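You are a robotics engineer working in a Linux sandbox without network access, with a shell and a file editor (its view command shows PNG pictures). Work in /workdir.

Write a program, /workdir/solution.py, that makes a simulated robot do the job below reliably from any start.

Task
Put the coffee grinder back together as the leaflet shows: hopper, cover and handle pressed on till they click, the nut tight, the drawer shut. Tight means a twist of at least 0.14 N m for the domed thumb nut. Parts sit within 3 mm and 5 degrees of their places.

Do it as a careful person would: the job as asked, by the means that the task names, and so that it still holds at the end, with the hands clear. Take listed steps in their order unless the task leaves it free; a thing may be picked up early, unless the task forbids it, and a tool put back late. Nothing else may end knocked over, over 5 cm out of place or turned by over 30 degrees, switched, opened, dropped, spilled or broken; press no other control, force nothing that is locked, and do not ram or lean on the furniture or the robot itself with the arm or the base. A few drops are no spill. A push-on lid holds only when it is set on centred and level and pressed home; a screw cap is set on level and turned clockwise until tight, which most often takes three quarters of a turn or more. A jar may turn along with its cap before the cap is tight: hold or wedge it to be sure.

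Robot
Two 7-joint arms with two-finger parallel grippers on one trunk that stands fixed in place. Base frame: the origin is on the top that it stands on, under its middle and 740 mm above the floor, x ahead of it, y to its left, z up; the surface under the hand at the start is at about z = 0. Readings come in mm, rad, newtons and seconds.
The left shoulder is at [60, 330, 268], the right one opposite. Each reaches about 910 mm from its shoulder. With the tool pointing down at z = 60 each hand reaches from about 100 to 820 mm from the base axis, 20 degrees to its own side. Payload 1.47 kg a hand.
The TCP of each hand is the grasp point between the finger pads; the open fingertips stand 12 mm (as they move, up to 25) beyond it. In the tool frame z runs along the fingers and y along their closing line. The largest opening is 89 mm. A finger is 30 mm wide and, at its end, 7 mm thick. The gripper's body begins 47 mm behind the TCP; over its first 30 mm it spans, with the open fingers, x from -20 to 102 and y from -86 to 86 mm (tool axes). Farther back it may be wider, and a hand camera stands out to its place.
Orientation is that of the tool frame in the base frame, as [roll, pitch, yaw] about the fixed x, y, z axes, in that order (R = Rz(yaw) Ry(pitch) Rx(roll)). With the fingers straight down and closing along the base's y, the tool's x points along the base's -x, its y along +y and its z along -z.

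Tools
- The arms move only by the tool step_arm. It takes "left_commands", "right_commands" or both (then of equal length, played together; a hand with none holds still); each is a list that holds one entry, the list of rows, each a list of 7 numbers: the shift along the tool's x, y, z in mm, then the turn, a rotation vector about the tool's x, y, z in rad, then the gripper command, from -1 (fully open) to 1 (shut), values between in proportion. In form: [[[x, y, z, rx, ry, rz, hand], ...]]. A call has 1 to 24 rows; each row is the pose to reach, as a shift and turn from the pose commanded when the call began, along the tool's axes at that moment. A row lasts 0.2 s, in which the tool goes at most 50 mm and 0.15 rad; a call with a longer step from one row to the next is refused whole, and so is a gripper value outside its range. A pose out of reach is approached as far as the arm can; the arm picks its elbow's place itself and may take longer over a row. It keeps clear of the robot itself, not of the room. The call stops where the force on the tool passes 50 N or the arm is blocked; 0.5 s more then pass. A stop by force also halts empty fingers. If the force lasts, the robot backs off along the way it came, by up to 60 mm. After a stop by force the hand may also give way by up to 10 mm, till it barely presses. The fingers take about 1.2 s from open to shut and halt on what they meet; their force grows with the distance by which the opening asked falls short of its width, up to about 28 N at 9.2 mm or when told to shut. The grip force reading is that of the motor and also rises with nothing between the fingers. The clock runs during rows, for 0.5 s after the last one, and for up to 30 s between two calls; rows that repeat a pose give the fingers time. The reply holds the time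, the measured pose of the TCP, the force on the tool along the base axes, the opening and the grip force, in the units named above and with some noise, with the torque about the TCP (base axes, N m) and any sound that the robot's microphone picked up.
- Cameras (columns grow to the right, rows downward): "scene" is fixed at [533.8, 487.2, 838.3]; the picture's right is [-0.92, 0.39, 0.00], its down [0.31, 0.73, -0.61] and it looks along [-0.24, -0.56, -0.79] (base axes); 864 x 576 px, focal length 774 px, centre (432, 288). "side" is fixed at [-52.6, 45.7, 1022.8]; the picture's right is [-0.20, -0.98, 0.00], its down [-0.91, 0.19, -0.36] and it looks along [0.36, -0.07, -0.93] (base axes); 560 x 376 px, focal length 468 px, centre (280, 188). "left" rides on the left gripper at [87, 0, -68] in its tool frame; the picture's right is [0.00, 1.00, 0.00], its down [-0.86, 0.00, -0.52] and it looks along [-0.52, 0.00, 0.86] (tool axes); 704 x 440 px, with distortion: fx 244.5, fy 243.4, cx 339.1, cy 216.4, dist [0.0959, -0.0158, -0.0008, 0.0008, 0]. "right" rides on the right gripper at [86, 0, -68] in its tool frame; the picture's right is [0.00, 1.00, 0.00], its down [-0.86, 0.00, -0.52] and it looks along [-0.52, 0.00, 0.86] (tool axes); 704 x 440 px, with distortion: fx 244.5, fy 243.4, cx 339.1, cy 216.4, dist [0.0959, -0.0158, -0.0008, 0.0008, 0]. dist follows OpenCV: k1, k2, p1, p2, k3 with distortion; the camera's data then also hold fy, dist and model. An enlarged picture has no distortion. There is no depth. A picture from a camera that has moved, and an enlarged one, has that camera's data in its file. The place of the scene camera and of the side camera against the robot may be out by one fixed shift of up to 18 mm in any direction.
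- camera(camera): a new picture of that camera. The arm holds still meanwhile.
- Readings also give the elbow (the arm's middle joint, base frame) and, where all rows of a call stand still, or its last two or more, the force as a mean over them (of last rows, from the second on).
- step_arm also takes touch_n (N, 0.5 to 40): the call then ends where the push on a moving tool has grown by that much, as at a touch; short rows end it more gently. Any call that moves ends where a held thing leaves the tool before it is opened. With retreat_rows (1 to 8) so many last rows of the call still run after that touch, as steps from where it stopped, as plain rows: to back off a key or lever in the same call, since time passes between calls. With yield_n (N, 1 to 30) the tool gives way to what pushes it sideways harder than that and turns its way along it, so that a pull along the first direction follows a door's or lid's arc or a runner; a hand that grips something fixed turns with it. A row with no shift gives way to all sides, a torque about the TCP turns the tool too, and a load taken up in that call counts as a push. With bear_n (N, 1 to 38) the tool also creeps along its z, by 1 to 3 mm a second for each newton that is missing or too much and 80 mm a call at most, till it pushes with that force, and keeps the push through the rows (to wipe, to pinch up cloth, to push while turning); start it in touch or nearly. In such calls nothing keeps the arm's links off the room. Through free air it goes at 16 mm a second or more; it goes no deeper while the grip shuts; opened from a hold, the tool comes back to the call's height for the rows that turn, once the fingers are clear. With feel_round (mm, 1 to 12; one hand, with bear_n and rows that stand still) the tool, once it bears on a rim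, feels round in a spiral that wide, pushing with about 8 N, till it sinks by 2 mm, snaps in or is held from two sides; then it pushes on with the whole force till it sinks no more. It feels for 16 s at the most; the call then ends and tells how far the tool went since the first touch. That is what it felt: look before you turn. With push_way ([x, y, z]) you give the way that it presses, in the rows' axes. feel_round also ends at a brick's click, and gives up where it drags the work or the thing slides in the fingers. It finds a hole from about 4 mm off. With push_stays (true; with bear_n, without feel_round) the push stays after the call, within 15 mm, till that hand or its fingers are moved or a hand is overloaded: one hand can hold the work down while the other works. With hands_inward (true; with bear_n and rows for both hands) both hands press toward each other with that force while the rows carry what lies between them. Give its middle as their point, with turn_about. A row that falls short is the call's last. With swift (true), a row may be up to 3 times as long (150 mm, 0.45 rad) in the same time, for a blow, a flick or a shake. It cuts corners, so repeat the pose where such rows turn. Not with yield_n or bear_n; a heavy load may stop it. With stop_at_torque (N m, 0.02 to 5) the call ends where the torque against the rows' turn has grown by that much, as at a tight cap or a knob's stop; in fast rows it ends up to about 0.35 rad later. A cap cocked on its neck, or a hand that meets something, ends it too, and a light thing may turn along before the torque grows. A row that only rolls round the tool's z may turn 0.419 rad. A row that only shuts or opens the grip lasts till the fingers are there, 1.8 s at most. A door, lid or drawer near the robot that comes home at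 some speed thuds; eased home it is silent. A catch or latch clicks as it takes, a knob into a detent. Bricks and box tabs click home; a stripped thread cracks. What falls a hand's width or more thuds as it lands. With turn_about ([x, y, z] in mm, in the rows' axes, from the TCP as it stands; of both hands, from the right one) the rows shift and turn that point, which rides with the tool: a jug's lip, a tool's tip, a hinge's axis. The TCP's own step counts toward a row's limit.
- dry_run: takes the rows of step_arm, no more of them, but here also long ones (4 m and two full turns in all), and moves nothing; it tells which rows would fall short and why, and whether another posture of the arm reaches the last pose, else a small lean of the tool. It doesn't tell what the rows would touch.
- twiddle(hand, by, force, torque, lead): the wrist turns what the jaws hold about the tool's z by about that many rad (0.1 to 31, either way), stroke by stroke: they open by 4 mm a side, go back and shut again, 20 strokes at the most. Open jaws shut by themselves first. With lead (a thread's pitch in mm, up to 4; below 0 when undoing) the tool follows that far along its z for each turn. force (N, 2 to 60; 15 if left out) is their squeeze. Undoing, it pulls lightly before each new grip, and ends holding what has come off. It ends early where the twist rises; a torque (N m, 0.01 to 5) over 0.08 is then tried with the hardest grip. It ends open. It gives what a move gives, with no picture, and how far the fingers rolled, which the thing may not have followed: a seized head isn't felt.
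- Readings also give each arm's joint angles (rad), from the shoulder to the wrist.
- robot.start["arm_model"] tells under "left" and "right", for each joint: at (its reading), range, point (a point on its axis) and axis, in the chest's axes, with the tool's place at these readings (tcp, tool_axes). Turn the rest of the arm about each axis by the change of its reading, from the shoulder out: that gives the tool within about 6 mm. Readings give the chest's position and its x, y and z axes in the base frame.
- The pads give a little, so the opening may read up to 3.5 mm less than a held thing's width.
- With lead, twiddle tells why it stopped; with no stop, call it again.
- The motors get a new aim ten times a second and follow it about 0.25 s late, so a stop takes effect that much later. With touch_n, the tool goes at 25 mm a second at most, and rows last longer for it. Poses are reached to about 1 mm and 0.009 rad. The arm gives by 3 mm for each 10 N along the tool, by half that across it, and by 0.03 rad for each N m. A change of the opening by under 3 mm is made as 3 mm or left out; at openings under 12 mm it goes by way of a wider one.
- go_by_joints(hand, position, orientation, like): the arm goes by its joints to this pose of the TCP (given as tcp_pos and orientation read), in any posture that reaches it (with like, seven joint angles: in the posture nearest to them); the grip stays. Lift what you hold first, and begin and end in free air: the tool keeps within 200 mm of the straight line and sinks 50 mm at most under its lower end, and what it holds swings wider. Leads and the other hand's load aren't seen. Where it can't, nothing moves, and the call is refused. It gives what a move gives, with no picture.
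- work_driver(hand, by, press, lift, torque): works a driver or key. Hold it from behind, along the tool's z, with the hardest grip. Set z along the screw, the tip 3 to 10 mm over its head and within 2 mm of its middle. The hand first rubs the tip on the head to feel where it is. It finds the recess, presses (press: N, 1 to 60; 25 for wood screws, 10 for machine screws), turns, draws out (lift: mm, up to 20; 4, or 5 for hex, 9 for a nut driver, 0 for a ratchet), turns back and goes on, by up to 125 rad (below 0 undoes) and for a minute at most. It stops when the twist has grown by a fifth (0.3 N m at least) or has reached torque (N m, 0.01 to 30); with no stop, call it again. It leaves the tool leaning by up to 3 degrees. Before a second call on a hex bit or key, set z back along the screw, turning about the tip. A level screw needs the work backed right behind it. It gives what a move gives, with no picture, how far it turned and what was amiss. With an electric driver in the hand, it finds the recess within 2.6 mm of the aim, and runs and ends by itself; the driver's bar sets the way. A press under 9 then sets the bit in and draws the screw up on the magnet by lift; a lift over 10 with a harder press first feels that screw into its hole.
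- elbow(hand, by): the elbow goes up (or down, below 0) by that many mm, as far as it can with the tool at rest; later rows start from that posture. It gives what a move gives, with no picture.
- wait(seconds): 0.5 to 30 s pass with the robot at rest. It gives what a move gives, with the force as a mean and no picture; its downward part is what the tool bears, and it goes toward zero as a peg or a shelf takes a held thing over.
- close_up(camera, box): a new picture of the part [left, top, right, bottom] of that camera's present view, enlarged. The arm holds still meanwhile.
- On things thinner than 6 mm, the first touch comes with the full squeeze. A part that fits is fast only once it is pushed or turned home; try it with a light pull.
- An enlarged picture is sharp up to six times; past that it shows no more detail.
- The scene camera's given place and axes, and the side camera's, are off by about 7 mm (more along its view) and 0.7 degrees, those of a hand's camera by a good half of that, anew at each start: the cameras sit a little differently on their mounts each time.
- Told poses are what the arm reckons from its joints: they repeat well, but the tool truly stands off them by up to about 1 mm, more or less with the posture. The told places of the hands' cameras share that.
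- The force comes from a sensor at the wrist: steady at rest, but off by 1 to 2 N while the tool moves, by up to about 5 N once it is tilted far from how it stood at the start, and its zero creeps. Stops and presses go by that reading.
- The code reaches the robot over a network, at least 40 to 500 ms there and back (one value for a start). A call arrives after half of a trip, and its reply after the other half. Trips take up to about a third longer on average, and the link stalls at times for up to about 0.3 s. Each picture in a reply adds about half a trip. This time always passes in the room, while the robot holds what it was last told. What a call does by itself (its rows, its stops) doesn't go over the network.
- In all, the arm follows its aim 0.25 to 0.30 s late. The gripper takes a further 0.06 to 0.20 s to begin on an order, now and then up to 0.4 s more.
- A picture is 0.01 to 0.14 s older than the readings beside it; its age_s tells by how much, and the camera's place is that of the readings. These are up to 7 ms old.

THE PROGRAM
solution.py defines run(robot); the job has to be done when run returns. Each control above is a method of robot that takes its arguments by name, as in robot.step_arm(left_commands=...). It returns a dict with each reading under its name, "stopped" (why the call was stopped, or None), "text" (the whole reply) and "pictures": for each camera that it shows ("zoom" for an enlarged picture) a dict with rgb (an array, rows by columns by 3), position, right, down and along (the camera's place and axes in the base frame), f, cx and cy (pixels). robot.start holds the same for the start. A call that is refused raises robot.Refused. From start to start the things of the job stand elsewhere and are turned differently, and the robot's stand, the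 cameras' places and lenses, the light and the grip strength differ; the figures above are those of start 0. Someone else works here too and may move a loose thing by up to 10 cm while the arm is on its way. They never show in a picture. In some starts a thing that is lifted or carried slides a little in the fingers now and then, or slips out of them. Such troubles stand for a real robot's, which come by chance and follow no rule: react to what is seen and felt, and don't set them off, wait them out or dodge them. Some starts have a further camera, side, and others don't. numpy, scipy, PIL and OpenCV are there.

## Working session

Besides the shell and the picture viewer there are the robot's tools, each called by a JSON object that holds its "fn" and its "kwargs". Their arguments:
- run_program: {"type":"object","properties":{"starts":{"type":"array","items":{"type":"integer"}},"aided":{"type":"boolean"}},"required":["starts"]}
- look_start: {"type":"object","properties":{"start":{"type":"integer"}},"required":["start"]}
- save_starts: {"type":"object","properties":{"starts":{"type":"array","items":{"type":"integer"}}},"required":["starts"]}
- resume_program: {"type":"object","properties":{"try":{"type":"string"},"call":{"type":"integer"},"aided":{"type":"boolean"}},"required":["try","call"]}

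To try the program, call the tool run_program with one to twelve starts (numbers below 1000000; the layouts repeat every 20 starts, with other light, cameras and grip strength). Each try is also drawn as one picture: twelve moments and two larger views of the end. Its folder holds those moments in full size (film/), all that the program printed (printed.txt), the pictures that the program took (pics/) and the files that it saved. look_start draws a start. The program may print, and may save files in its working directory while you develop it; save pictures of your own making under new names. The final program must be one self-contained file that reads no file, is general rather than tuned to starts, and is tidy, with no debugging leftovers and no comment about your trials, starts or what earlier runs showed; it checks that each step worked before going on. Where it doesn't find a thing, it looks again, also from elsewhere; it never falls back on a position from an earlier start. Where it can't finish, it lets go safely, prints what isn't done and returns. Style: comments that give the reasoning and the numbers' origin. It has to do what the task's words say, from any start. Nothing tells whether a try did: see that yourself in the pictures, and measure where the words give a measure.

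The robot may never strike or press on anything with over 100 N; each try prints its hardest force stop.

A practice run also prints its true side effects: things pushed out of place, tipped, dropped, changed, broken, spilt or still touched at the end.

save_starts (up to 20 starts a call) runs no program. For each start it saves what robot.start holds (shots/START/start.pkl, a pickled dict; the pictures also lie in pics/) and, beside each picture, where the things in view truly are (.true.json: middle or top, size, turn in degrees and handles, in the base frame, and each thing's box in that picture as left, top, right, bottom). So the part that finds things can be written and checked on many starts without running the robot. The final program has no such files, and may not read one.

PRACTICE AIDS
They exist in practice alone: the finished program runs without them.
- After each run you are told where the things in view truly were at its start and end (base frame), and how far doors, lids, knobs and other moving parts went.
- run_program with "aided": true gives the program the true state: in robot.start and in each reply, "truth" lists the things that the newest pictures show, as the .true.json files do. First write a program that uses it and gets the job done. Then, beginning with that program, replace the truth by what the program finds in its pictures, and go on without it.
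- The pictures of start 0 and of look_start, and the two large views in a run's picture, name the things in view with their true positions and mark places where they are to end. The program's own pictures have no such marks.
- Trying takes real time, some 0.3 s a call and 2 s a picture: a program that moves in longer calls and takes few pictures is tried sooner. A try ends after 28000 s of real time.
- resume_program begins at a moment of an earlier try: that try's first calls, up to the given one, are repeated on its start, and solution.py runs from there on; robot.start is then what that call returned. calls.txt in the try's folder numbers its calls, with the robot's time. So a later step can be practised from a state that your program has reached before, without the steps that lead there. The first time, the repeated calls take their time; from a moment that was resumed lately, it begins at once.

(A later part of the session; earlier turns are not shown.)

```bash
cd /workdir; cat dev/p4_motion.py
```

```text
# ============================================================================
# The arm, the room that it moves in, and its motions
# ============================================================================

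DOWN = np.diag([-1.0, 1.0, -1.0, 1.0])  # fingers straight down, closing along y
BOARD_TOP = 10.0
LINK_RADIUS = 68
PALM_CLOUD = np.vstack([b.surface(14) for b in PALM])


class Trouble(Exception):
    """A step did not go as planned."""


class Knock(Trouble):
    """The arm met something where it expected free air."""


class NoRoom(Trouble):
    """The arm can't get to where it should."""


def easiest(options, cost):
    least, best = min([(math.inf, None)] + [(cost(option), option) for option in options], key=lambda pair: pair[0])
    if least == math.inf:
        raise NoRoom("there is no room for the hand")
    return best


class Chain:
    """One arm's kinematics, from the arm model in the start's readings."""

    def __init__(self, start, side):
        model = start["arm_model"][side]
        chest = shift(start["chest position"])
        chest[:3, :3] = np.array(start["chest axes"]).T
        self.at, self.range = np.array(model["at"]), np.array(model["range"])
        self.points = apply(chest, model["point"])
        self.axes = np.array(model["axis"]) @ chest[:3, :3].T
        self.axes /= norm(self.axes)[:, None]
        tool = shift(model["tcp"])
        tool[:3, :3] = Rotation.from_matrix(np.array(model["tool_axes"]).T).as_matrix()
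        self.tool = chest @ tool
        self.mirror = 1 if side == "right" else -1

    def forward(self, q):
        """The tool's pose, and a point on and the direction of each joint's axis."""
        R, p = np.eye(3), np.zeros(3)
        points, axes = np.empty((7, 3)), np.empty((7, 3))
        for i, angle in enumerate(q - self.at):
            points[i], axes[i] = R @ self.points[i] + p, R @ self.axes[i]
            R = R @ cv2.Rodrigues(self.axes[i] * angle)[0]
            p = points[i] - R @ self.points[i]
        T = shift(p)
        T[:3, :3] = R
        return T @ self.tool, points, axes

    def solve(self, T, seed=None):
        """Joint angles with the elbow up, as the arm itself holds it, or None. Poses near a
        stretched arm, a straight wrist or the end of the last joint's range count as out of reach."""
        reach = T[:3, 3] - 247 * T[:3, 2] - self.points[1]
        if norm(reach) > 730:
            return None
        if seed is None:
            seed = np.array([self.mirror * math.atan2(reach[1], reach[0]), 0.3, 0.15, 1.6, 0, 1.3, 0])
            seed[6] = self.mirror * yaw_of(inv(self.forward(seed)[0]) @ T)
        q = np.array(seed, float)
        for _ in range(30):
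            now, points, axes = self.forward(q)
            error = np.r_[T[:3, 3] - now[:3, 3], 200 * rotvec(T @ inv(now)), 100 * (0.15 - q[2])]
            if norm(error) < 0.5:
                q[6] = wrap(q[6])
                ok = 0.6 < q[3] < 3.08 and 0.2 < q[5] < 2.75 and abs(q[6]) < 2.85 and abs(q[4]) < 2.7
                return q if ok else None
            J = np.vstack([np.cross(axes, now[:3, 3] - points).T, 200 * axes.T, 100 * np.eye(7)[2]])
            step = np.linalg.solve(J.T @ J + 30 * np.eye(7), J.T @ error)
            q += step * min(1, 0.5 / np.abs(step).max())
        return None

    def links(self, q):
        """Centres of balls of LINK_RADIUS that hold the upper arm (the first three), the elbow,
        the forearm and the wrist (the last three)."""
        T, points, axes = self.forward(q)
        bend = points[6] - 97 * T[:3, 2]
        return np.vstack([points[1] + np.outer((0.35, 0.6, 0.85), points[2] - points[1]),
                          points[3] + 25 * axes[3], points[3] - 25 * axes[3],
                          spaced(points[3], points[4], 45), points[4], bend, (bend + points[6]) / 2])


def joint_line(a, b, step):
    """Joint angles from a to b, so close that no joint moves the hand by more than step mm."""
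    n = math.ceil(max(np.abs(b - a) * [700, 700, 400, 500, 250, 250, 110]) / step + 1e-6)
    return [a + (b - a) * (i + 1) / n for i in range(n)]


def hand_points(tool, gap):
    return apply(tool, np.vstack([PALM_CLOUD] + [b.corners() for b in fingers(gap)]))


class Room:
    """What is known to be where. The furniture is given from the housing, which is wedged on
    its work board; all sizes are measured in the pictures and rounded outward."""

    BOARD = Box((-205, 95), (-235, 235), (-10, 0))
    BOARD_EDGE = np.vstack([spaced(a, b, 2) for a, b in BOARD.lines() if a[2] == b[2] == 0])
    FURNITURE = [Box((-262, 400), (-425, -380), (-800, 960)),  # the bench's side wall
                 Box((285, 400), (-425, 650), (-10, 960)),     # its back wall
                 Box((-355, 400), (-425, 650), (945, 1050)),   # its roof
                 Box((-45, 200), (330, 560), (-10, 115)),      # laundry on its left end
                 Box((-350, -70), (-450, -410), (420, 715)),   # the towel behind the side wall
                 Box((-675, 0), (-440, -410), (690, 1500)),    # the towel's rail and its hanger
                 Box((-1500, -850), (-1500, 650), (0, 1500)),  # the rest of the yard is left alone
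                 Box((-1500, 400), (-1500, -820), (0, 1500))]
    LEAFLET_FOOT, LEAFLET_SLOPE = 108.0, 0.70                  # x of its foot, and dx/dz
    # The robot's own camera post and feet, in the base frame.
    POST = [Box((-150, 100), (-45, 45), (0, 130)), Box((-150, 55), (-35, 35), (0, 900))]
    FEET = [Box((-10, 130), (260, 400), (0, 330)), Box((-10, 130), (-400, -260), (0, 330))]

    def __init__(self):
        self.bench = None  # the housing's place, without its slight turn
        self.things = {}   # name: (shape, pose)
        self.clicks = 0    # push fits that were heard to snap in, less those heard to pop out

    def listen(self, reply):
        heard = str(reply.get("heard"))
        self.clicks += heard.count("snap") + heard.count("click") - heard.count("pop")

    def ground(self, P):
        """The height of the board or of the bench's top under each point."""
        q = P[..., :2] - self.bench[:2, 3]
        on = np.all((q > self.BOARD.lo[:2]) & (q < self.BOARD.hi[:2]), -1)
        return self.bench[2, 3] - np.where(on, 0, BOARD_TOP)

    def to_furniture(self, P, clear_of_feet=slice(None)):
        distances = [box.distance(P) for box in self.POST] + [box.distance(P[clear_of_feet]) for box in self.FEET]
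        if self.bench is None:
            # Till the bench's place is known, the hand keeps to the space in front of the robot.
            distances += [620 - P[:, 0], 330 + P[:, 1]]
        else:
            q = apply(inv(self.bench), P)
            distances += [box.distance(q) for box in self.FURNITURE]
            leaflet = self.LEAFLET_FOOT + self.LEAFLET_SLOPE * (q[:, 2] + BOARD_TOP) - q[:, 0]
            distances.append(np.max([leaflet / math.hypot(1, self.LEAFLET_SLOPE), q[:, 1] - 190, -385 - q[:, 1]], 0))
        return min(d.min() for d in distances)

    def to_ground(self, P):
        if self.bench is None:
            return P[:, 2].min() - 150
        q = apply(inv(self.bench), P)
        return min(self.BOARD.distance(q).min(), q[:, 2].min() + BOARD_TOP)

    def others(self, *names):
        return [thing for name, thing in self.things.items() if name not in names]


class Obstacles:
    """The room with some things and the other arm in it, ready for many questions of distance."""

    def __init__(self, room, things, other_hand=None):
        self.room = room
        far = np.array([[0, 0, -1e4]])
        clouds = [far] + [apply(T, shape.cloud) for shape, T in things]
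        self.other_arm = self.other_hand = far
        if other_hand:
            self.other_arm = other_hand.chain.links(other_hand.q)
            self.other_hand = hand_points(other_hand.T, other_hand.gap)[::4]
            clouds.append(apply(other_hand.T, np.vstack([b.surface(8) for b in PALM + fingers(other_hand.gap)])))
        self.cloud = np.vstack(clouds)
        self.tree = cKDTree(self.cloud)

    def to_solids(self, P):
        """The distance of some points from the furniture and from the other arm."""
        return min(self.room.to_furniture(P), norm(P[:, None] - self.other_arm).min() - LINK_RADIUS)

    def to_things(self, tool, boxes):
        """The distance (up to 30) from boxes in the tool frame to the things."""
        P = apply(inv(tool), self.cloud)
        P = P[np.all((P > (-94, -120, -215)) & (P < (134, 120, 55)), 1)]
        least = 30
        for box in boxes:
            near = P[np.all((P > box.lo - least) & (P < box.hi + least), 1)]
            if len(near):
                least = min(least, box.distance(near).min())
        return least

    def to_hand(self, tool, gap):
        return min(self.to_things(tool, fingers(gap) + PALM), self.to_solids(hand_points(tool, gap)[::2]))

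    def to_load(self, P):
        return min(self.tree.query(P, distance_upper_bound=50)[0].min(), self.to_solids(P[::4]), 50)

    def to_links(self, centres):
        """The robot itself refuses to bring an arm within some 55 mm of the other hand."""
        return min(self.tree.query(centres, distance_upper_bound=120)[0].min(),
                   self.room.to_furniture(centres, slice(3, None)),
                   norm(centres[:, None] - self.other_hand).min() - 60,
                   norm(centres[:, None] - self.other_arm).min() - LINK_RADIUS) - LINK_RADIUS


class Hand:
    """One hand. Rows are reckoned from the measured pose, so that errors don't add up."""

    def __init__(self, robot, side, room):
        self.robot, self.side, self.room = robot, side, room
        self.chain = Chain(robot.start, side)
        self.other = None
        self.asked_gap = WIDEST
        self.load = None  # the shape that it holds, and its pose in the tool frame
        self.read(robot.start)
        self.mount = Mount(inv(self.T) @ frame_of(robot.start["pictures"][side]))

    def obstacles(self, *skip):
        return Obstacles(self.room, self.room.others(*skip), self.other)

    # ---- Motions along given lines

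    def read(self, reply):
        self.T = shift(reply[self.side + "_tcp_pos"])
        self.T[:3, :3] = Rotation.from_euler("xyz", reply[self.side + "_orientation"]).as_matrix()
        self.q = np.array(reply[self.side + "_joint angles"])
        self.gap = reply[self.side + "_finger_gap"]
        self.force = np.array(reply[self.side + "_ft_force"])
        self.room.listen(reply)
        return reply

    def stopped(self, reply):
        """Takes in a reply, and tells why the move was stopped. A part that is lost is trouble."""
        why = self.read(reply)["stopped"]
        if why and "left the tool" in why and self.load:
            self.load = None
            raise Trouble("it slipped out of the fingers")
        return why

    def play(self, poses, touch=None, give_way=None):
        """Runs through the poses. With touch (N), tells whether such a push ended the move."""
        options = {key: n for key, n in (("touch_n", touch), ("yield_n", give_way)) if n}
        grip = float(np.clip(1 - 2 * self.asked_gap / WIDEST, -1, 1))
        base = self.T
        for i in range(0, len(poses), 24):
            steps = [inv(base) @ T for T in poses[i:i + 24]]
            rows = [[*map(float, T[:3, 3]), *map(float, rotvec(T)), grip] for T in steps]
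            why = self.stopped(self.robot.step_arm(**{self.side + "_commands": [rows]}, **options))
            base = base @ steps[-1]
            if why and "left the tool" in why:
                return self.line(poses[-1], 10, touch=touch)
            if why and not touch:
                raise (Knock if "force" in why else Trouble)(why)
            if why:
                return True
        return False

    def line(self, T, step=30.0, rest=1, touch=None):
        n = math.ceil(max(norm(T[:3, 3] - self.T[:3, 3]) / step, norm(rotvec(inv(self.T) @ T)) / 0.12, 1))
        return self.play([between(self.T, T, (i + 1) / n) for i in range(n)] + [T] * rest, touch)

    def settle(self, T, step=10.0):
        """The arm stops up to 1 mm off its aim; small further moves take that out."""
        for _ in range(4):
            if norm(self.T[:3, 3] - T[:3, 3]) < 0.25 and norm(rotvec(inv(self.T) @ T)) < 0.004:
                break
            self.line(T, step)

    def set_gap(self, gap, give_way=None):
        self.asked_gap = float(np.clip(gap, 0, WIDEST))
        self.play([self.T] * (8 if give_way else 1), give_way=give_way)
        self.play([self.T] * 2)

    def resting_force(self):
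        self.stopped(self.robot.wait(seconds=0.5))
        return self.force

    # ---- Motions through free air

    def clearance(self, obstacles, q):
        """How far the arm and its load are from things and furniture, and from the ground."""
        T = self.chain.forward(q)[0]
        near = min(obstacles.to_hand(T, self.gap), obstacles.to_links(self.chain.links(q)))
        low = self.room.to_ground(hand_points(T, self.gap))
        if self.load:
            points = apply(T @ self.load[1], self.load[0].cloud[::3])
            near, low = min(near, obstacles.to_load(points)), min(low, self.room.to_ground(points))
        return np.array([near, low])

    def strain(self, tool, gap, obstacles, least=1.5):
        """A cost for bent joints and lack of room at a pose; infinite if it can't be taken."""
        q = self.chain.solve(tool)
        if q is None or self.room.to_ground(hand_points(tool, gap)) < 0.3:
            return math.inf
        room = min(obstacles.to_hand(tool, gap), obstacles.to_links(self.chain.links(q)))
        return 0.15 * abs(q[6]) + abs(q[4]) + 6 / (room + 1) if room > least else math.inf

    @staticmethod
    def needed(q, margin, ends):
        """Near the ends of a way, the arm needs only as much room as the ends have."""
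        return np.min([margin] + [room - 1.5 + 30 * np.abs(q - end).max() for end, room in ends], 0)

    def route(self, goal, obstacles):
        """Joint angles along a way to the goal that keeps clear of everything: straight in joint
        space if that will do, else over higher places at its ends or nearer the shoulder."""
        start = self.chain.solve(self.T, self.q)
        if start is None or np.abs(start - self.q).max() > 0.7:
            return None

        def above(q):
            T = self.chain.forward(q)[0]
            inward = (self.chain.points[1] - T[:3, 3]) * [1, 1, 0]
            yield q
            for up, back in ((50, 0), (110, 0), (60, 60), (180, 0), (130, 70), (250, 0),
                             (220, 110), (120, 170), (230, 230)):
                via = self.chain.solve(shift(up * Z + back * inward / norm(inward)) @ T, q)
                if via is not None and abs(via[6] - q[6]) < 2:
                    yield via

        known = {}

        def clear(a, b, margin):
            key = a.tobytes(), b.tobytes(), margin
            if key not in known:
                steps = joint_line(a, b, 16)
                known[key] = all(np.all(self.clearance(obstacles, q) >= self.needed(q, margin, ends))
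                                 for q in steps[2::4] + steps[::4] + steps[1::2])
            return known[key]

        ends = [(q, self.clearance(obstacles, q)) for q in (start, goal)]
        ways = [(start, a, b, goal) for a, b in itertools.product(above(start), above(goal))]
        ways.sort(key=lambda way: sum(len(joint_line(a, b, 5)) for a, b in zip(way, way[1:])))
        # Loose parts may be moved unseen, so ways that pass above all of them come first.
        for margin in ((22, 65), (10, 30)):
            for way in ways:
                legs = [(a, b) for a, b in zip(way, way[1:]) if a is not b]
                if all(clear(a, b, margin) for a, b in legs):
                    return [q for a, b in legs for q in joint_line(a, b, 450)]
        return None

    def random_route(self, goal, obstacles):
        """A way found by growing random trees from both ends till they meet, then cut short.
        The wrist and the hand also keep clear of their own upper arm."""
        rng = np.random.default_rng(0)
        weight = np.array([5, 5, 3, 4, 2, 2, 0.7])

        def room(q):
            T, links = self.chain.forward(q)[0], self.chain.links(q)
            wrist = np.vstack([links[-3:], apply(T, [-30 * Z, -110 * Z])])
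            return np.r_[self.clearance(obstacles, q), links[:, 2].min() - LINK_RADIUS,
                         norm(wrist[:, None] - links[:4]).min() - 2 * LINK_RADIUS]

        def advance(a, b):
            for q in joint_line(a, b, 22):
                if np.any(room(q) < self.needed(q, (20, 65, 80, 20), ends)):
                    return a, False
                a = q
            return b, True

        def grow(tree, aim, most):
            nearest = int(norm((np.array([q for q, _ in tree]) - aim) * weight).argmin())
            a = tree[nearest][0]
            q, there = advance(a, a + (aim - a) * min(1, most / (norm((aim - a) * weight) + 1e-9)))
            if q is not a:
                tree.append((q, nearest))
            return there

        def branch(tree):
            i = len(tree) - 1
            while i is not None:
                q, i = tree[i]
                yield q

        ends = [(q, room(q)) for q in (self.q, goal)]
        trees = [[(q, None)] for q, _ in ends]
        low, high = self.chain.range.T + [[0.12], [-0.12]]
        for attempt in range(2000):
            one, other = trees[::1 if attempt % 2 else -1]
            aim = self.q + rng.random() * (goal - self.q) + 0.8 * rng.standard_normal(7)
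            grow(one, np.clip(aim, low, high), 3)
            if grow(other, one[-1][0], math.inf):
                way = list(branch(trees[0]))[::-1] + list(branch(trees[1]))[1:]
                for _ in range(60):
                    i, j = sorted(rng.integers(len(way), size=2))
                    if j > i + 1 and advance(way[i], way[j])[1]:
                        del way[i + 1:j]
                return [q for a, b in zip(way, way[1:]) for q in joint_line(a, b, 300)]
        return None

    def swing_to(self, q):
        """One leg by the joints. Where the robot refuses that, rows follow the same way."""
        T = self.chain.forward(q)[0]
        angles = Rotation.from_matrix(T[:3, :3]).as_euler("xyz")
        try:
            why = self.stopped(self.robot.go_by_joints(
                hand=self.side, position=T[:3, 3].tolist(), orientation=angles.tolist(), like=q.tolist()))
            if why:
                raise (Knock if "force" in why else Trouble)(why)
        except self.robot.Refused:
            poses = [self.T]
            for via in joint_line(self.q, q, 25):
                pose = self.chain.forward(via)[0]
                n = math.ceil(max(norm(pose[:3, 3] - poses[-1][:3, 3]) / 45,
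                                  norm(rotvec(inv(pose) @ poses[-1])) / 0.14, 1))
                poses += [between(poses[-1], pose, (i + 1) / n) for i in range(n)]
            self.play(poses[1:] + [poses[-1]])

    def travel(self, T):
        """Goes to a pose through free air."""
        goal, obstacles = self.chain.solve(T), self.obstacles()
        if goal is None or self.clearance(obstacles, goal).min() < 0:
            raise NoRoom("there is no room for the hand")
        way = self.route(goal, obstacles) or self.random_route(goal, obstacles)
        if not way:
            raise NoRoom("there is no free way for the arm")
        for q in way:
            self.swing_to(q)
        if 2 < norm(self.T[:3, 3] - T[:3, 3]) < 40 and self.line(T, 5, touch=8):
            raise Knock("the hand met something on its way")
        if norm(self.T[:3, 3] - T[:3, 3]) > 6:
            raise NoRoom("the arm fell short")

    def park(self):
        """The hand waits high up, pointing forward and down, with its camera on top."""
        wrist = shift(280, -280 * self.chain.mirror, 800)
        self.travel(wrist @ turn(-1.1 * Y) @ turn(math.pi * Z) @ DOWN @ shift(0, 0, 247))

    # ---- The hand's camera

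    def look(self, point, half):
        """An enlarged picture of what lies within half mm of a point."""
        lens = self.robot.start["pictures"][self.side]
        p = apply(inv(self.T @ self.mount.true), point)
        p[2] = max(p[2], 30)
        size = np.array(lens["rgb"].shape[1::-1])
        # Past six times an enlarged picture gains no detail.
        box = size / 2 * np.clip(half * lens["f"] * norm(p) / p[2] ** 2 / (size[1] / 2), 1 / 6, 1)
        centre = np.clip(p[:2] / p[2] * lens["f"] + (lens["cx"], lens["cy"]), box, size - box)
        reply = self.robot.close_up(camera=self.side, box=[int(v) for v in (*centre - box, *centre + box)])
        self.room.listen(reply)
        return View(reply["pictures"]["zoom"], self.mount, self.gap, point)

    def look_round(self, point, half, distance, count, steep=0.0, hidden_by=()):
        """Pictures of a point from several sides, with the point above the fingers in each. They
        are taken from at least this steeply above (sine), and past the things that could hide it."""
        options, obstacles = [], self.obstacles()
        targets = point + np.vstack([np.zeros(3), 0.25 * half * circle(6)])
        for yaw, (lean, off), far in itertools.product(
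                np.arange(12) * math.pi / 6, ((0.5, 0.08), (0.25, 0.08), (0, 0.08), (0, 0.35), (-0.25, 0.08),
                                              (-0.25, 0.35), (-0.5, 0.35)), (1, 1.4)):
            T = turn(yaw * Z) @ DOWN @ turn(lean * Y)
            camera = T @ self.mount.true
            back = camera[:3, :3] @ (math.sin(off) * Y - math.cos(off) * Z)
            eye = point + far * distance * back
            T[:3, 3] = eye - camera[:3, 3]
            q = self.chain.solve(T) if back[2] > steep else None
            if q is not None:
                hidden = np.any([np.zeros(len(targets))] + [shape.hides(apply(inv(P), targets), apply(inv(P), eye))
                                                            for shape, P in hidden_by], 0)
                options.append((10 * hidden.mean() + 6 * (far - 1), T, q, back))
        views, ways = [], []

        def cost(option):
            own, _, q, back = option
            alike = max([0] + [back @ way - 0.65 for way in ways])
            return own + 20 * alike + 0.5 * norm((q - self.q) * [2, 2, 0, 2, 1, 1, 0.6])

        while options and len(views) < count:
            options.sort(key=cost)
            _, T, q, back = options.pop(0)
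            if np.all(self.clearance(obstacles, q) > (16, 50)):
                try:
                    self.travel(T)
                except NoRoom:
                    continue
                views.append(self.look(point, half))
                ways.append(back)
        return views
```

```bash
cd /workdir; cat dev/p6_handling.py
```

```text
# ============================================================================
# Finding, picking up and setting down. The left arm has the room for it; the
# right one is hemmed in by the side wall and only helps out.
# ============================================================================

YAWS = wrap(np.arange(24) * math.pi / 12)
HOVER = 45.0
# A fit's support is 0.25 to 0.6 for a part seen close up, and under 0.15 for chance edges.
SURE = 0.2


class Handling:
    def __init__(self, robot):
        self.robot, self.room = robot, Room()
        self.hand, self.helper = Hand(robot, "left", self.room), Hand(robot, "right", self.room)
        self.hand.other, self.helper.other = self.helper, self.hand
        self.things = self.room.things
        self.last_seen = {}
        self.held = None      # the name and grip of what was picked up
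        self.first_seen = None  # its pose in the tool frame as it looked before it was lifted
        self.missed = []      # tool poses at which a pick went wrong
        self.built_in = set()
        self.keep_free = []   # (shape, pose)s of spaces where nothing may be put down

    def pose(self, name):
        return self.things[name][1]

    def note(self, name, T):
        self.things[name] = PARTS[name].shape, T
        self.last_seen[name] = apply(T, PARTS[name].shape.middle)[:2]

    # ---- Finding

    def survey(self, centres):
        views = [view for centre in centres
                 for view in self.hand.look_round(np.r_[centre, 15], 150, 340, 3, steep=0.76)]
        return Survey(views, np.min(centres, 0) - 150, np.max(centres, 0) + 150)

    def cells(self, wide=False):
        """Middles of patches that cover the board and the bench round it, and a ring further out."""
        places = ([(-290, 110), (-290, -130), (-60, -330), (-170, 400), (-20, 370), (150, 290)] if wide else
                  [(20, 220), (-170, 220), (-170, 0), (20, 0), (20, -220), (-170, -220)])
        return self.room.bench[:2, 3] + places

    def fit_freely(self, name, T, views, reach, finest=3.0):
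        part = PARTS[name]
        x, y, z = T[:3, :3].T
        turns = [0.07 * x, 0.07 * y] + ([] if part.round else [0.05 * z])
        match = fit(part.shape, T, views, freedom_of(2.5 * np.eye(3), turns), reach, self.room.others(name), finest)
        # A pose that is sunk into the ground by more than a fit's error is an unlikely one.
        points = apply(match.pose, part.shape.cloud)
        sunk = np.percentile(self.room.ground(points) - points[:, 2], 99)
        match.evidence /= 1 + (max(sunk - 2, 0) / 5) ** 2
        return match

    def matches(self, survey, name, thorough):
        """The places that look most like a part, the best first."""
        shape, others, found = PARTS[name].shape, self.room.others(name), []
        stances = list(survey.stances(self.room, PARTS[name], thorough))
        for _, T in survey.candidates(shape, stances, self.room.others(name, "fixtures"), 5):
            middle = apply(T, shape.middle)
            views = [view for view in survey.views if view.shows(middle + [5 * Z], others).all()]
            views.sort(key=lambda view: -view.pixels_per_mm(middle))
            if len(views) > 1:
                match = self.fit_freely(name, T, views[:4], 9, 4.5)
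                match.evidence /= len(views[:4])
                # No part lies within another one, or in the ground.
                points = apply(match.pose, shape.cloud[::5])
                depths = np.min([other.distance(apply(inv(P), points)) for other, P in others]
                                + [points[:, 2] - self.room.ground(points) + 5], 0)
                inner = [norm(apply(P, other.middle)[:2] - middle[:2]) < 0.5 * other.radius
                         for other, P in self.room.others(name, "fixtures")]
                if np.mean(depths < -3) < 0.15 and not any(inner):
                    found.append(match)
        return sorted(found, key=lambda match: -match.evidence)

    def take_stock(self, names):
        """Finds these parts roughly, so that the arm can keep clear of them."""
        survey = self.survey(self.cells())
        for name in names:
            self.things.pop(name, None)
        for name in names:
            found = self.matches(survey, name, False)
            if not found or found[0].support < SURE:
                found += self.matches(survey, name, True)
            best = max(found + [Match(None)], key=lambda match: match.evidence)
            if best.support > 0.6 * SURE:
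                self.note(name, best.pose)

    def look_closely(self, name, T):
        """Measures a part that should be about at this pose. Tells whether it is there."""
        part, shape = PARTS[name], PARTS[name].shape
        middle = apply(T, shape.middle)
        self.things[name] = shape, T
        views = self.hand.look_round(middle, shape.radius + 22, 165 + shape.radius, 3, 0.5, self.room.others(name))
        del self.things[name]
        best = self.fit_freely(name, T, views, 9)
        # A part that was built in is partly hidden, and is hardly to be mistaken there.
        if name in self.built_in and best.support > 0.6 * SURE:
            self.note(name, best.pose)
            return True
        self.built_in.discard(name)
        if middle[2] < 70 and (best.support < 1.5 * SURE or not part.round):
            for other in self.matches(Survey(views, middle[:2] - 36, middle[:2] + 36), name, True)[:2]:
                best = max(best, self.fit_freely(name, other.pose, views, 3), key=lambda match: match.evidence)
        if best.support < SURE:
            return False
        self.note(name, self.levelled(name, best, views))
        return True

    def levelled(self, name, match, views):
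        """A part that stands nearly level on the ground or on a rest (6 or 8 mm high) does so exactly."""
        part, T = PARTS[name], match.pose
        level = about(apply(T, part.shape.middle), swing(T[:3, 2], Z)) @ T
        gaps = self.room.ground(apply(T, part.shape.middle)) + np.array([0, 6, 8]) - level[2, 3]
        gap = gaps[np.abs(gaps).argmin()]
        if tilt_of(T) * part.shape.radius < 2 and abs(gap) < 2:
            freedom = freedom_of([X, Y], [] if part.round else [0.01 * Z])
            level = fit(part.shape, shift(gap * Z) @ level, views, freedom, 3, self.room.others(name))
            if level.support > 0.75 * match.support:
                return level.pose
        return T

    def locate(self, name):
        """Looks where the part should be, then round there, then all over the bench."""
        if name in self.things and self.look_closely(name, self.pose(name)):
            return
        near = [[self.last_seen[name]]] if name in self.last_seen else []
        for centres in near + [self.cells(), self.cells(wide=True)]:
            for match in self.matches(self.survey(centres), name, True)[:2]:
                if match.support > 0.6 * SURE and self.look_closely(name, match.pose):
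                    return
        raise Trouble(f"the {name} can't be found")

    # ---- Picking up

    def grips(self, name, T):
        """The grips that the hand can take on a part at this pose, from above, the best first."""
        hand, shape = self.hand, PARTS[name].shape
        obstacles, itself = hand.obstacles(name), Obstacles(self.room, [(shape, T)])
        nearby = apply(inv(T), np.vstack([obstacles.cloud, apply(self.room.bench, self.room.BOARD_EDGE)]))
        nearby = nearby[norm(nearby - shape.middle) < shape.radius + 40]
        down, found = -T[2, :3], []
        for pinch in PARTS[name].pinches:
            height = apply(T, pinch.point)[2] - self.room.ground(apply(T, pinch.point))
            for lean in pinch.leans:
                if pinch.axes(lean)[:3, 2] @ down < 0.5:
                    continue
                grip = Grip(pinch, lean, down, height, shape.cloud, nearby)
                tool = T @ grip.pose
                if grip.cost > 20 or self.room.to_ground(hand_points(tool, grip.width)) < 0.3:
                    continue
                strain = hand.strain(tool, grip.gap, obstacles)
                if strain == math.inf:
                    grip.gap = min(grip.width + 8, WIDEST)
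                    strain = hand.strain(tool, grip.gap, obstacles) + 1
                if (strain < math.inf and itself.to_things(tool, fingers(grip.width)[2:] + PALM) > 0.5
                        and all(itself.to_things(shift(h * Z) @ tool, fingers(grip.gap)) > 0.5 for h in (0, 8, 18))
                        and all(hand.strain(shift(h * Z) @ tool, grip.gap, obstacles) < math.inf
                                for h in (20, HOVER))):
                    grip.cost += strain + 3 * sum(norm(tool[:3, 3] - other[:3, 3]) < 15
                                                  and norm(rotvec(inv(other) @ tool)) < 0.35 for other in self.missed)
                    found.append(grip)
        return sorted(found, key=lambda grip: grip.cost)

    def go_over(self, tool, gap, height=HOVER):
        """The fingers are set first, unless they have no room to open where they are."""
        hand = self.hand
        if gap < hand.gap or hand.obstacles().to_hand(hand.T, gap) > 8:
            hand.set_gap(gap)
        hand.travel(shift(height * Z) @ tool)
        if hand.asked_gap != gap:
            hand.set_gap(gap)

    def pick(self, name, grip):
        hand, (shape, T) = self.hand, self.things[name]
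        self.go_over(T @ grip.pose, grip.gap)
        # Someone may have moved it while the arm was on its way.
        view = hand.look(apply(T, shape.middle), shape.radius + 8)
        freedom = freedom_of([1.5 * X, 1.5 * Y], [] if PARTS[name].round else [0.02 * Z])
        seen = fit(shape, T, [view], freedom, 5, self.room.others(name))
        if seen.support < 0.5 * SURE or norm(apply(seen.pose, shape.middle) - apply(T, shape.middle)) > 3.5:
            raise Trouble(f"the {name} is no longer where it was")
        tool = between(T, seen.pose, 0.4) @ grip.pose
        hand.settle(shift(HOVER * Z) @ tool)
        self.missed.append(tool)
        if hand.line(tool, 5, touch=6):
            raise Trouble(f"the fingers met something beside the {name}")
        hand.settle(tool)
        hand.set_gap(0)
        if not grip.width - 4.5 < hand.gap < grip.width + 3.5:
            raise Trouble(f"the fingers missed the {name}")
        self.missed.pop()
        del self.things[name]
        self.built_in.discard(name)
        self.held, hand.load = (name, grip), (shape, inv(grip.pose))
        seen = self.seen_in_hand(inv(grip.pose))
        self.first_seen = seen.pose if seen.support > 0.75 * SURE else inv(grip.pose)
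        self.rise()

    def seen_in_hand(self, held):
        """The match of the held part, in the tool frame. One view can't tell how far off the part is,
        so it is taken to move along its height rather than across the pads."""
        hand, shape = self.hand, self.hand.load[0]
        T = hand.T @ held
        middle, up, closing = apply(T, shape.middle), T[:3, 2], hand.T[:3, 1]
        lever, sideways = middle - apply(hand.T, 15 * Z), np.cross(closing, up)
        turns = np.array([np.r_[np.cross(w, lever), w, np.zeros(6)] for w in (0.06 * closing, 0.015 * sideways)]).T
        freedom = np.hstack([freedom_of([2.5 * up, 0.8 * closing, 0.1 * sideways]), turns])
        match = fit(shape, T, [hand.look(middle, shape.radius + 6)], freedom, 7, self.room.others())
        match.pose = inv(hand.T) @ match.pose
        return match

    def check_load(self):
        """Compares the part in the hand with how it looked there before it was lifted, so that the
        camera's own error drops out. A slip is a slide downward and a turn between the pads."""
        hand, (shape, _), (name, grip) = self.hand, self.hand.load, self.held
        seen = self.seen_in_hand(self.first_seen)
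        if hand.gap < grip.width - 5 or (seen.support < 0.25 * SURE and grip.width < 6):
            hand.load = None
            raise Trouble(f"the {name} is no longer in the fingers")
        held, change = inv(grip.pose), seen.pose @ inv(self.first_seen)
        pads, up = 15 * Z, hand.T[2, :3]
        slide = up @ (apply(change, pads) - pads)
        slip = shift(up * min(slide, 0)) @ about(pads, Y * rotvec(change))
        points = apply(held, shape.cloud)
        if seen.support > 0.75 * SURE and slide < 2 and norm(apply(slip, points) - points).max() > 1.5:
            hand.load = shape, slip @ held

    def rise(self):
        """Straight up, till the hand and its load are clear of what they were close to."""
        hand, obstacles, top = self.hand, self.hand.obstacles(), self.hand.T
        for height in (20, HOVER, 60, 80, 110, 140):
            T = shift(height * Z) @ hand.T
            q = hand.chain.solve(T, hand.q)
            if q is None:
                break
            top = T
            if height >= HOVER and hand.clearance(obstacles, q)[0] > 12:
                break
        hand.line(top, 12)

    def fetch(self, name, goal_for):
        """Picks a part up with a grip for which goal_for gives a goal, and returns that. Where there
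        is none, the part is first set down in a handier place and stance."""
        for _ in range(4):
            for grip in self.grips(name, self.pose(name)):
                goal = None if grip.makeshift else goal_for(grip)
                if goal is not None:
                    self.pick(name, grip)
                    return goal
            self.move_aside(name, goal_for)
        raise Trouble(f"there is no good grip on the {name}")

    # ---- Setting down

    def free_places(self, name, taken):
        """Level places with room round them. The arm has most freedom on the board's left half."""
        radius = PARTS[name].shape.radius
        places = np.array([(x, y, 0.0) for x in range(-260, 90, 20) for y in range(-200, 300, 20)])
        from_best = norm(places - (-110, 120, 0))
        places = apply(self.room.bench, places)
        places[:, 2] = self.room.ground(places)
        level = np.ptp(self.room.ground(places[:, None] + circle(12) * (0.8 * radius + 8)), axis=1) == 0
        room = np.minimum(taken.tree.query(places + 10 * Z)[0] - radius, 45)
        kept = []
        for place in places[level][np.argsort((0.06 * from_best - room)[level])]:
            if len(kept) < 12 and all(norm(place - other) > 45 for other in kept):
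                kept.append(place)
        return kept

    def free_goals(self, name, grips):
        """Grips and poses to go with them: in free places, in the part's handiest stances first."""
        part, obstacles = PARTS[name], self.hand.obstacles(name)
        taken = Obstacles(self.room, self.room.others(name) + (self.keep_free if name != "drawer" else []))
        for rest, place in itertools.product(part.rests, self.free_places(name, taken)):
            stances = [(grip, part.stance(rest, grip)) for grip in grips]
            stances = [(grip, stance) for grip, stance in stances if stance is not None][:6]
            found = []
            for yaw in YAWS[::2]:
                for grip, stance in stances:
                    goal = shift(place) @ turn(yaw * Z) @ stance
                    if taken.to_load(apply(goal, part.shape.cloud[::3])) < 10:
                        break
                    # A part that has to be left lying shows its top to the arm, for the next grip.
                    cost = 3 * (1 - goal[:3, 2] @ (-0.6, 0.8, 0))
                    if not part.round and rest is part.rests[0]:
                        cost = 0.5 * abs(wrap(yaw - yaw_of(part.home)))
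                    cost += grip.cost + self.strain_along(goal @ grip.pose, grip, (0, HOVER), obstacles)
                    if cost < math.inf:
                        found.append((cost, grip, goal))
                        break
            for _, grip, goal in sorted(found, key=lambda f: f[0])[:2 if part.round else 6]:
                yield grip, goal

    def free_goal(self, name, grips, goal_for=None):
        """The first of these from which the part can be taken to its seat, or else be stood up."""
        part, best = PARTS[name], None
        for grip, goal in itertools.islice(self.free_goals(name, grips), 18):
            then = self.grips(name, goal) if goal_for else []
            if tilt_of(goal) < 0.5:
                if not goal_for or any(not other.makeshift and goal_for(other) is not None for other in then):
                    return grip, goal
            elif any(part.stance(part.rests[0], other) is not None for other in then):
                return grip, goal
            best = best or (grip, goal)
        if not best:
            raise NoRoom(f"there is no way to move the {name} to a free place")
        return best

    def strain_along(self, tool, grip, heights, obstacles):
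        """The cost of setting a part down from these heights and letting go of it."""
        cost = 0
        for height in heights:
            cost += self.hand.strain(shift(height * Z) @ tool, min(grip.width + 12, WIDEST), obstacles, 0.3)
            if cost == math.inf:
                break
        return cost

    def move_aside(self, name, goal_for=None):
        grip, goal = self.free_goal(name, self.grips(name, self.pose(name)), goal_for)
        self.pick(name, grip)
        self.put_down(goal)
        self.locate(name)

    def put_down(self, goal):
        hand = self.hand
        hand.travel(shift(HOVER * Z) @ goal @ inv(hand.load[1]))
        self.check_load()
        tool = goal @ inv(hand.load[1])
        hand.line(shift(20 * Z) @ tool, 12)
        if not hand.line(shift(5 * Z) @ tool, 4, touch=4):
            hand.line(shift(-5 * Z) @ tool, 1, touch=3)
        self.release()

    def release(self, built_in=False):
        hand, (name, grip) = self.hand, self.held
        if built_in:
            self.built_in.add(name)
        self.note(name, hand.T @ hand.load[1])
        self.held = hand.load = None
        hand.set_gap(grip.width + 12)
        self.rise()

    def feed(self, start, end, zero, play, seat, touch=2.5):
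        """Moves the held part gently from one pose to the other, and on till it rests, which it has
        to do within seat mm of the end. Where it catches earlier it gives way to a sideways push,
        or else tries places round about, play mm apart. zero is the force that it read in free air."""
        hand = self.hand
        way = end[:3, 3] - start[:3, 3]
        length, way = norm(way), way / norm(way)
        # The pads centre the part along their closing line, so it is more likely off across that.
        across = np.cross(hand.T[:3, 1], way)
        across /= norm(across)
        pattern = [play * (a * across + b * np.cross(way, across)) for a, b in (
            (1, 0), (-1, 0), (0, 1), (0, -1), (2, 0), (-2, 0), (1, 1), (-1, -1), (1, -1), (-1, 1), (3, 0), (-3, 0),
            (0, 2), (0, -2))]

        def tool(depth, offset):
            return shift(offset + depth * way) @ start @ inv(hand.load[1])

        hand.settle(tool(0, 0))
        offset, ledge, deepest = np.zeros(3), -math.inf, -math.inf
        for _ in range(30):
            touched = hand.line(tool(length + 3, offset), 0.9, touch=touch)
            depth = ((hand.T @ hand.load[1])[:3, 3] - start[:3, 3]) @ way
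            if depth > length - seat or not touched:
                return
            push = hand.resting_force() - zero
            # The force reading is off by 1 to 2 N while the hand moves, so a stop may be a false one.
            if norm(push) < 1 and depth > deepest + 0.7:
                deepest = depth
                continue
            hand.line(shift(-2.5 * way) @ hand.T)
            sideways = push - (push @ way) * way
            if norm(sideways) > max(1.5, -0.7 * push @ way):
                offset = offset + 0.6 * play * sideways / norm(sideways)
            else:
                if depth > ledge + 2.5:
                    ledge, tries = depth, [offset + step for step in pattern]
                if not tries:
                    break
                offset = tries.pop(0)
            hand.settle(tool(depth - 2, offset), 3)
        hand.line(tool(-8, offset), 8)
        raise Trouble(f"the {self.held[0]} does not go in")

    def recover(self):
        """Leaves the hand empty and in free air, and what it held on the bench."""
        hand = self.hand
        if self.held and hand.load:
            self.rise()
            self.put_down(self.free_goal(self.held[0], [self.held[1]])[1])
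            return
        if self.held:
            self.last_seen[self.held[0]] = hand.T[:2, 3]
            self.held = None
        if hand.asked_gap == 0:
            hand.set_gap(hand.gap + 14)
        self.rise()
```

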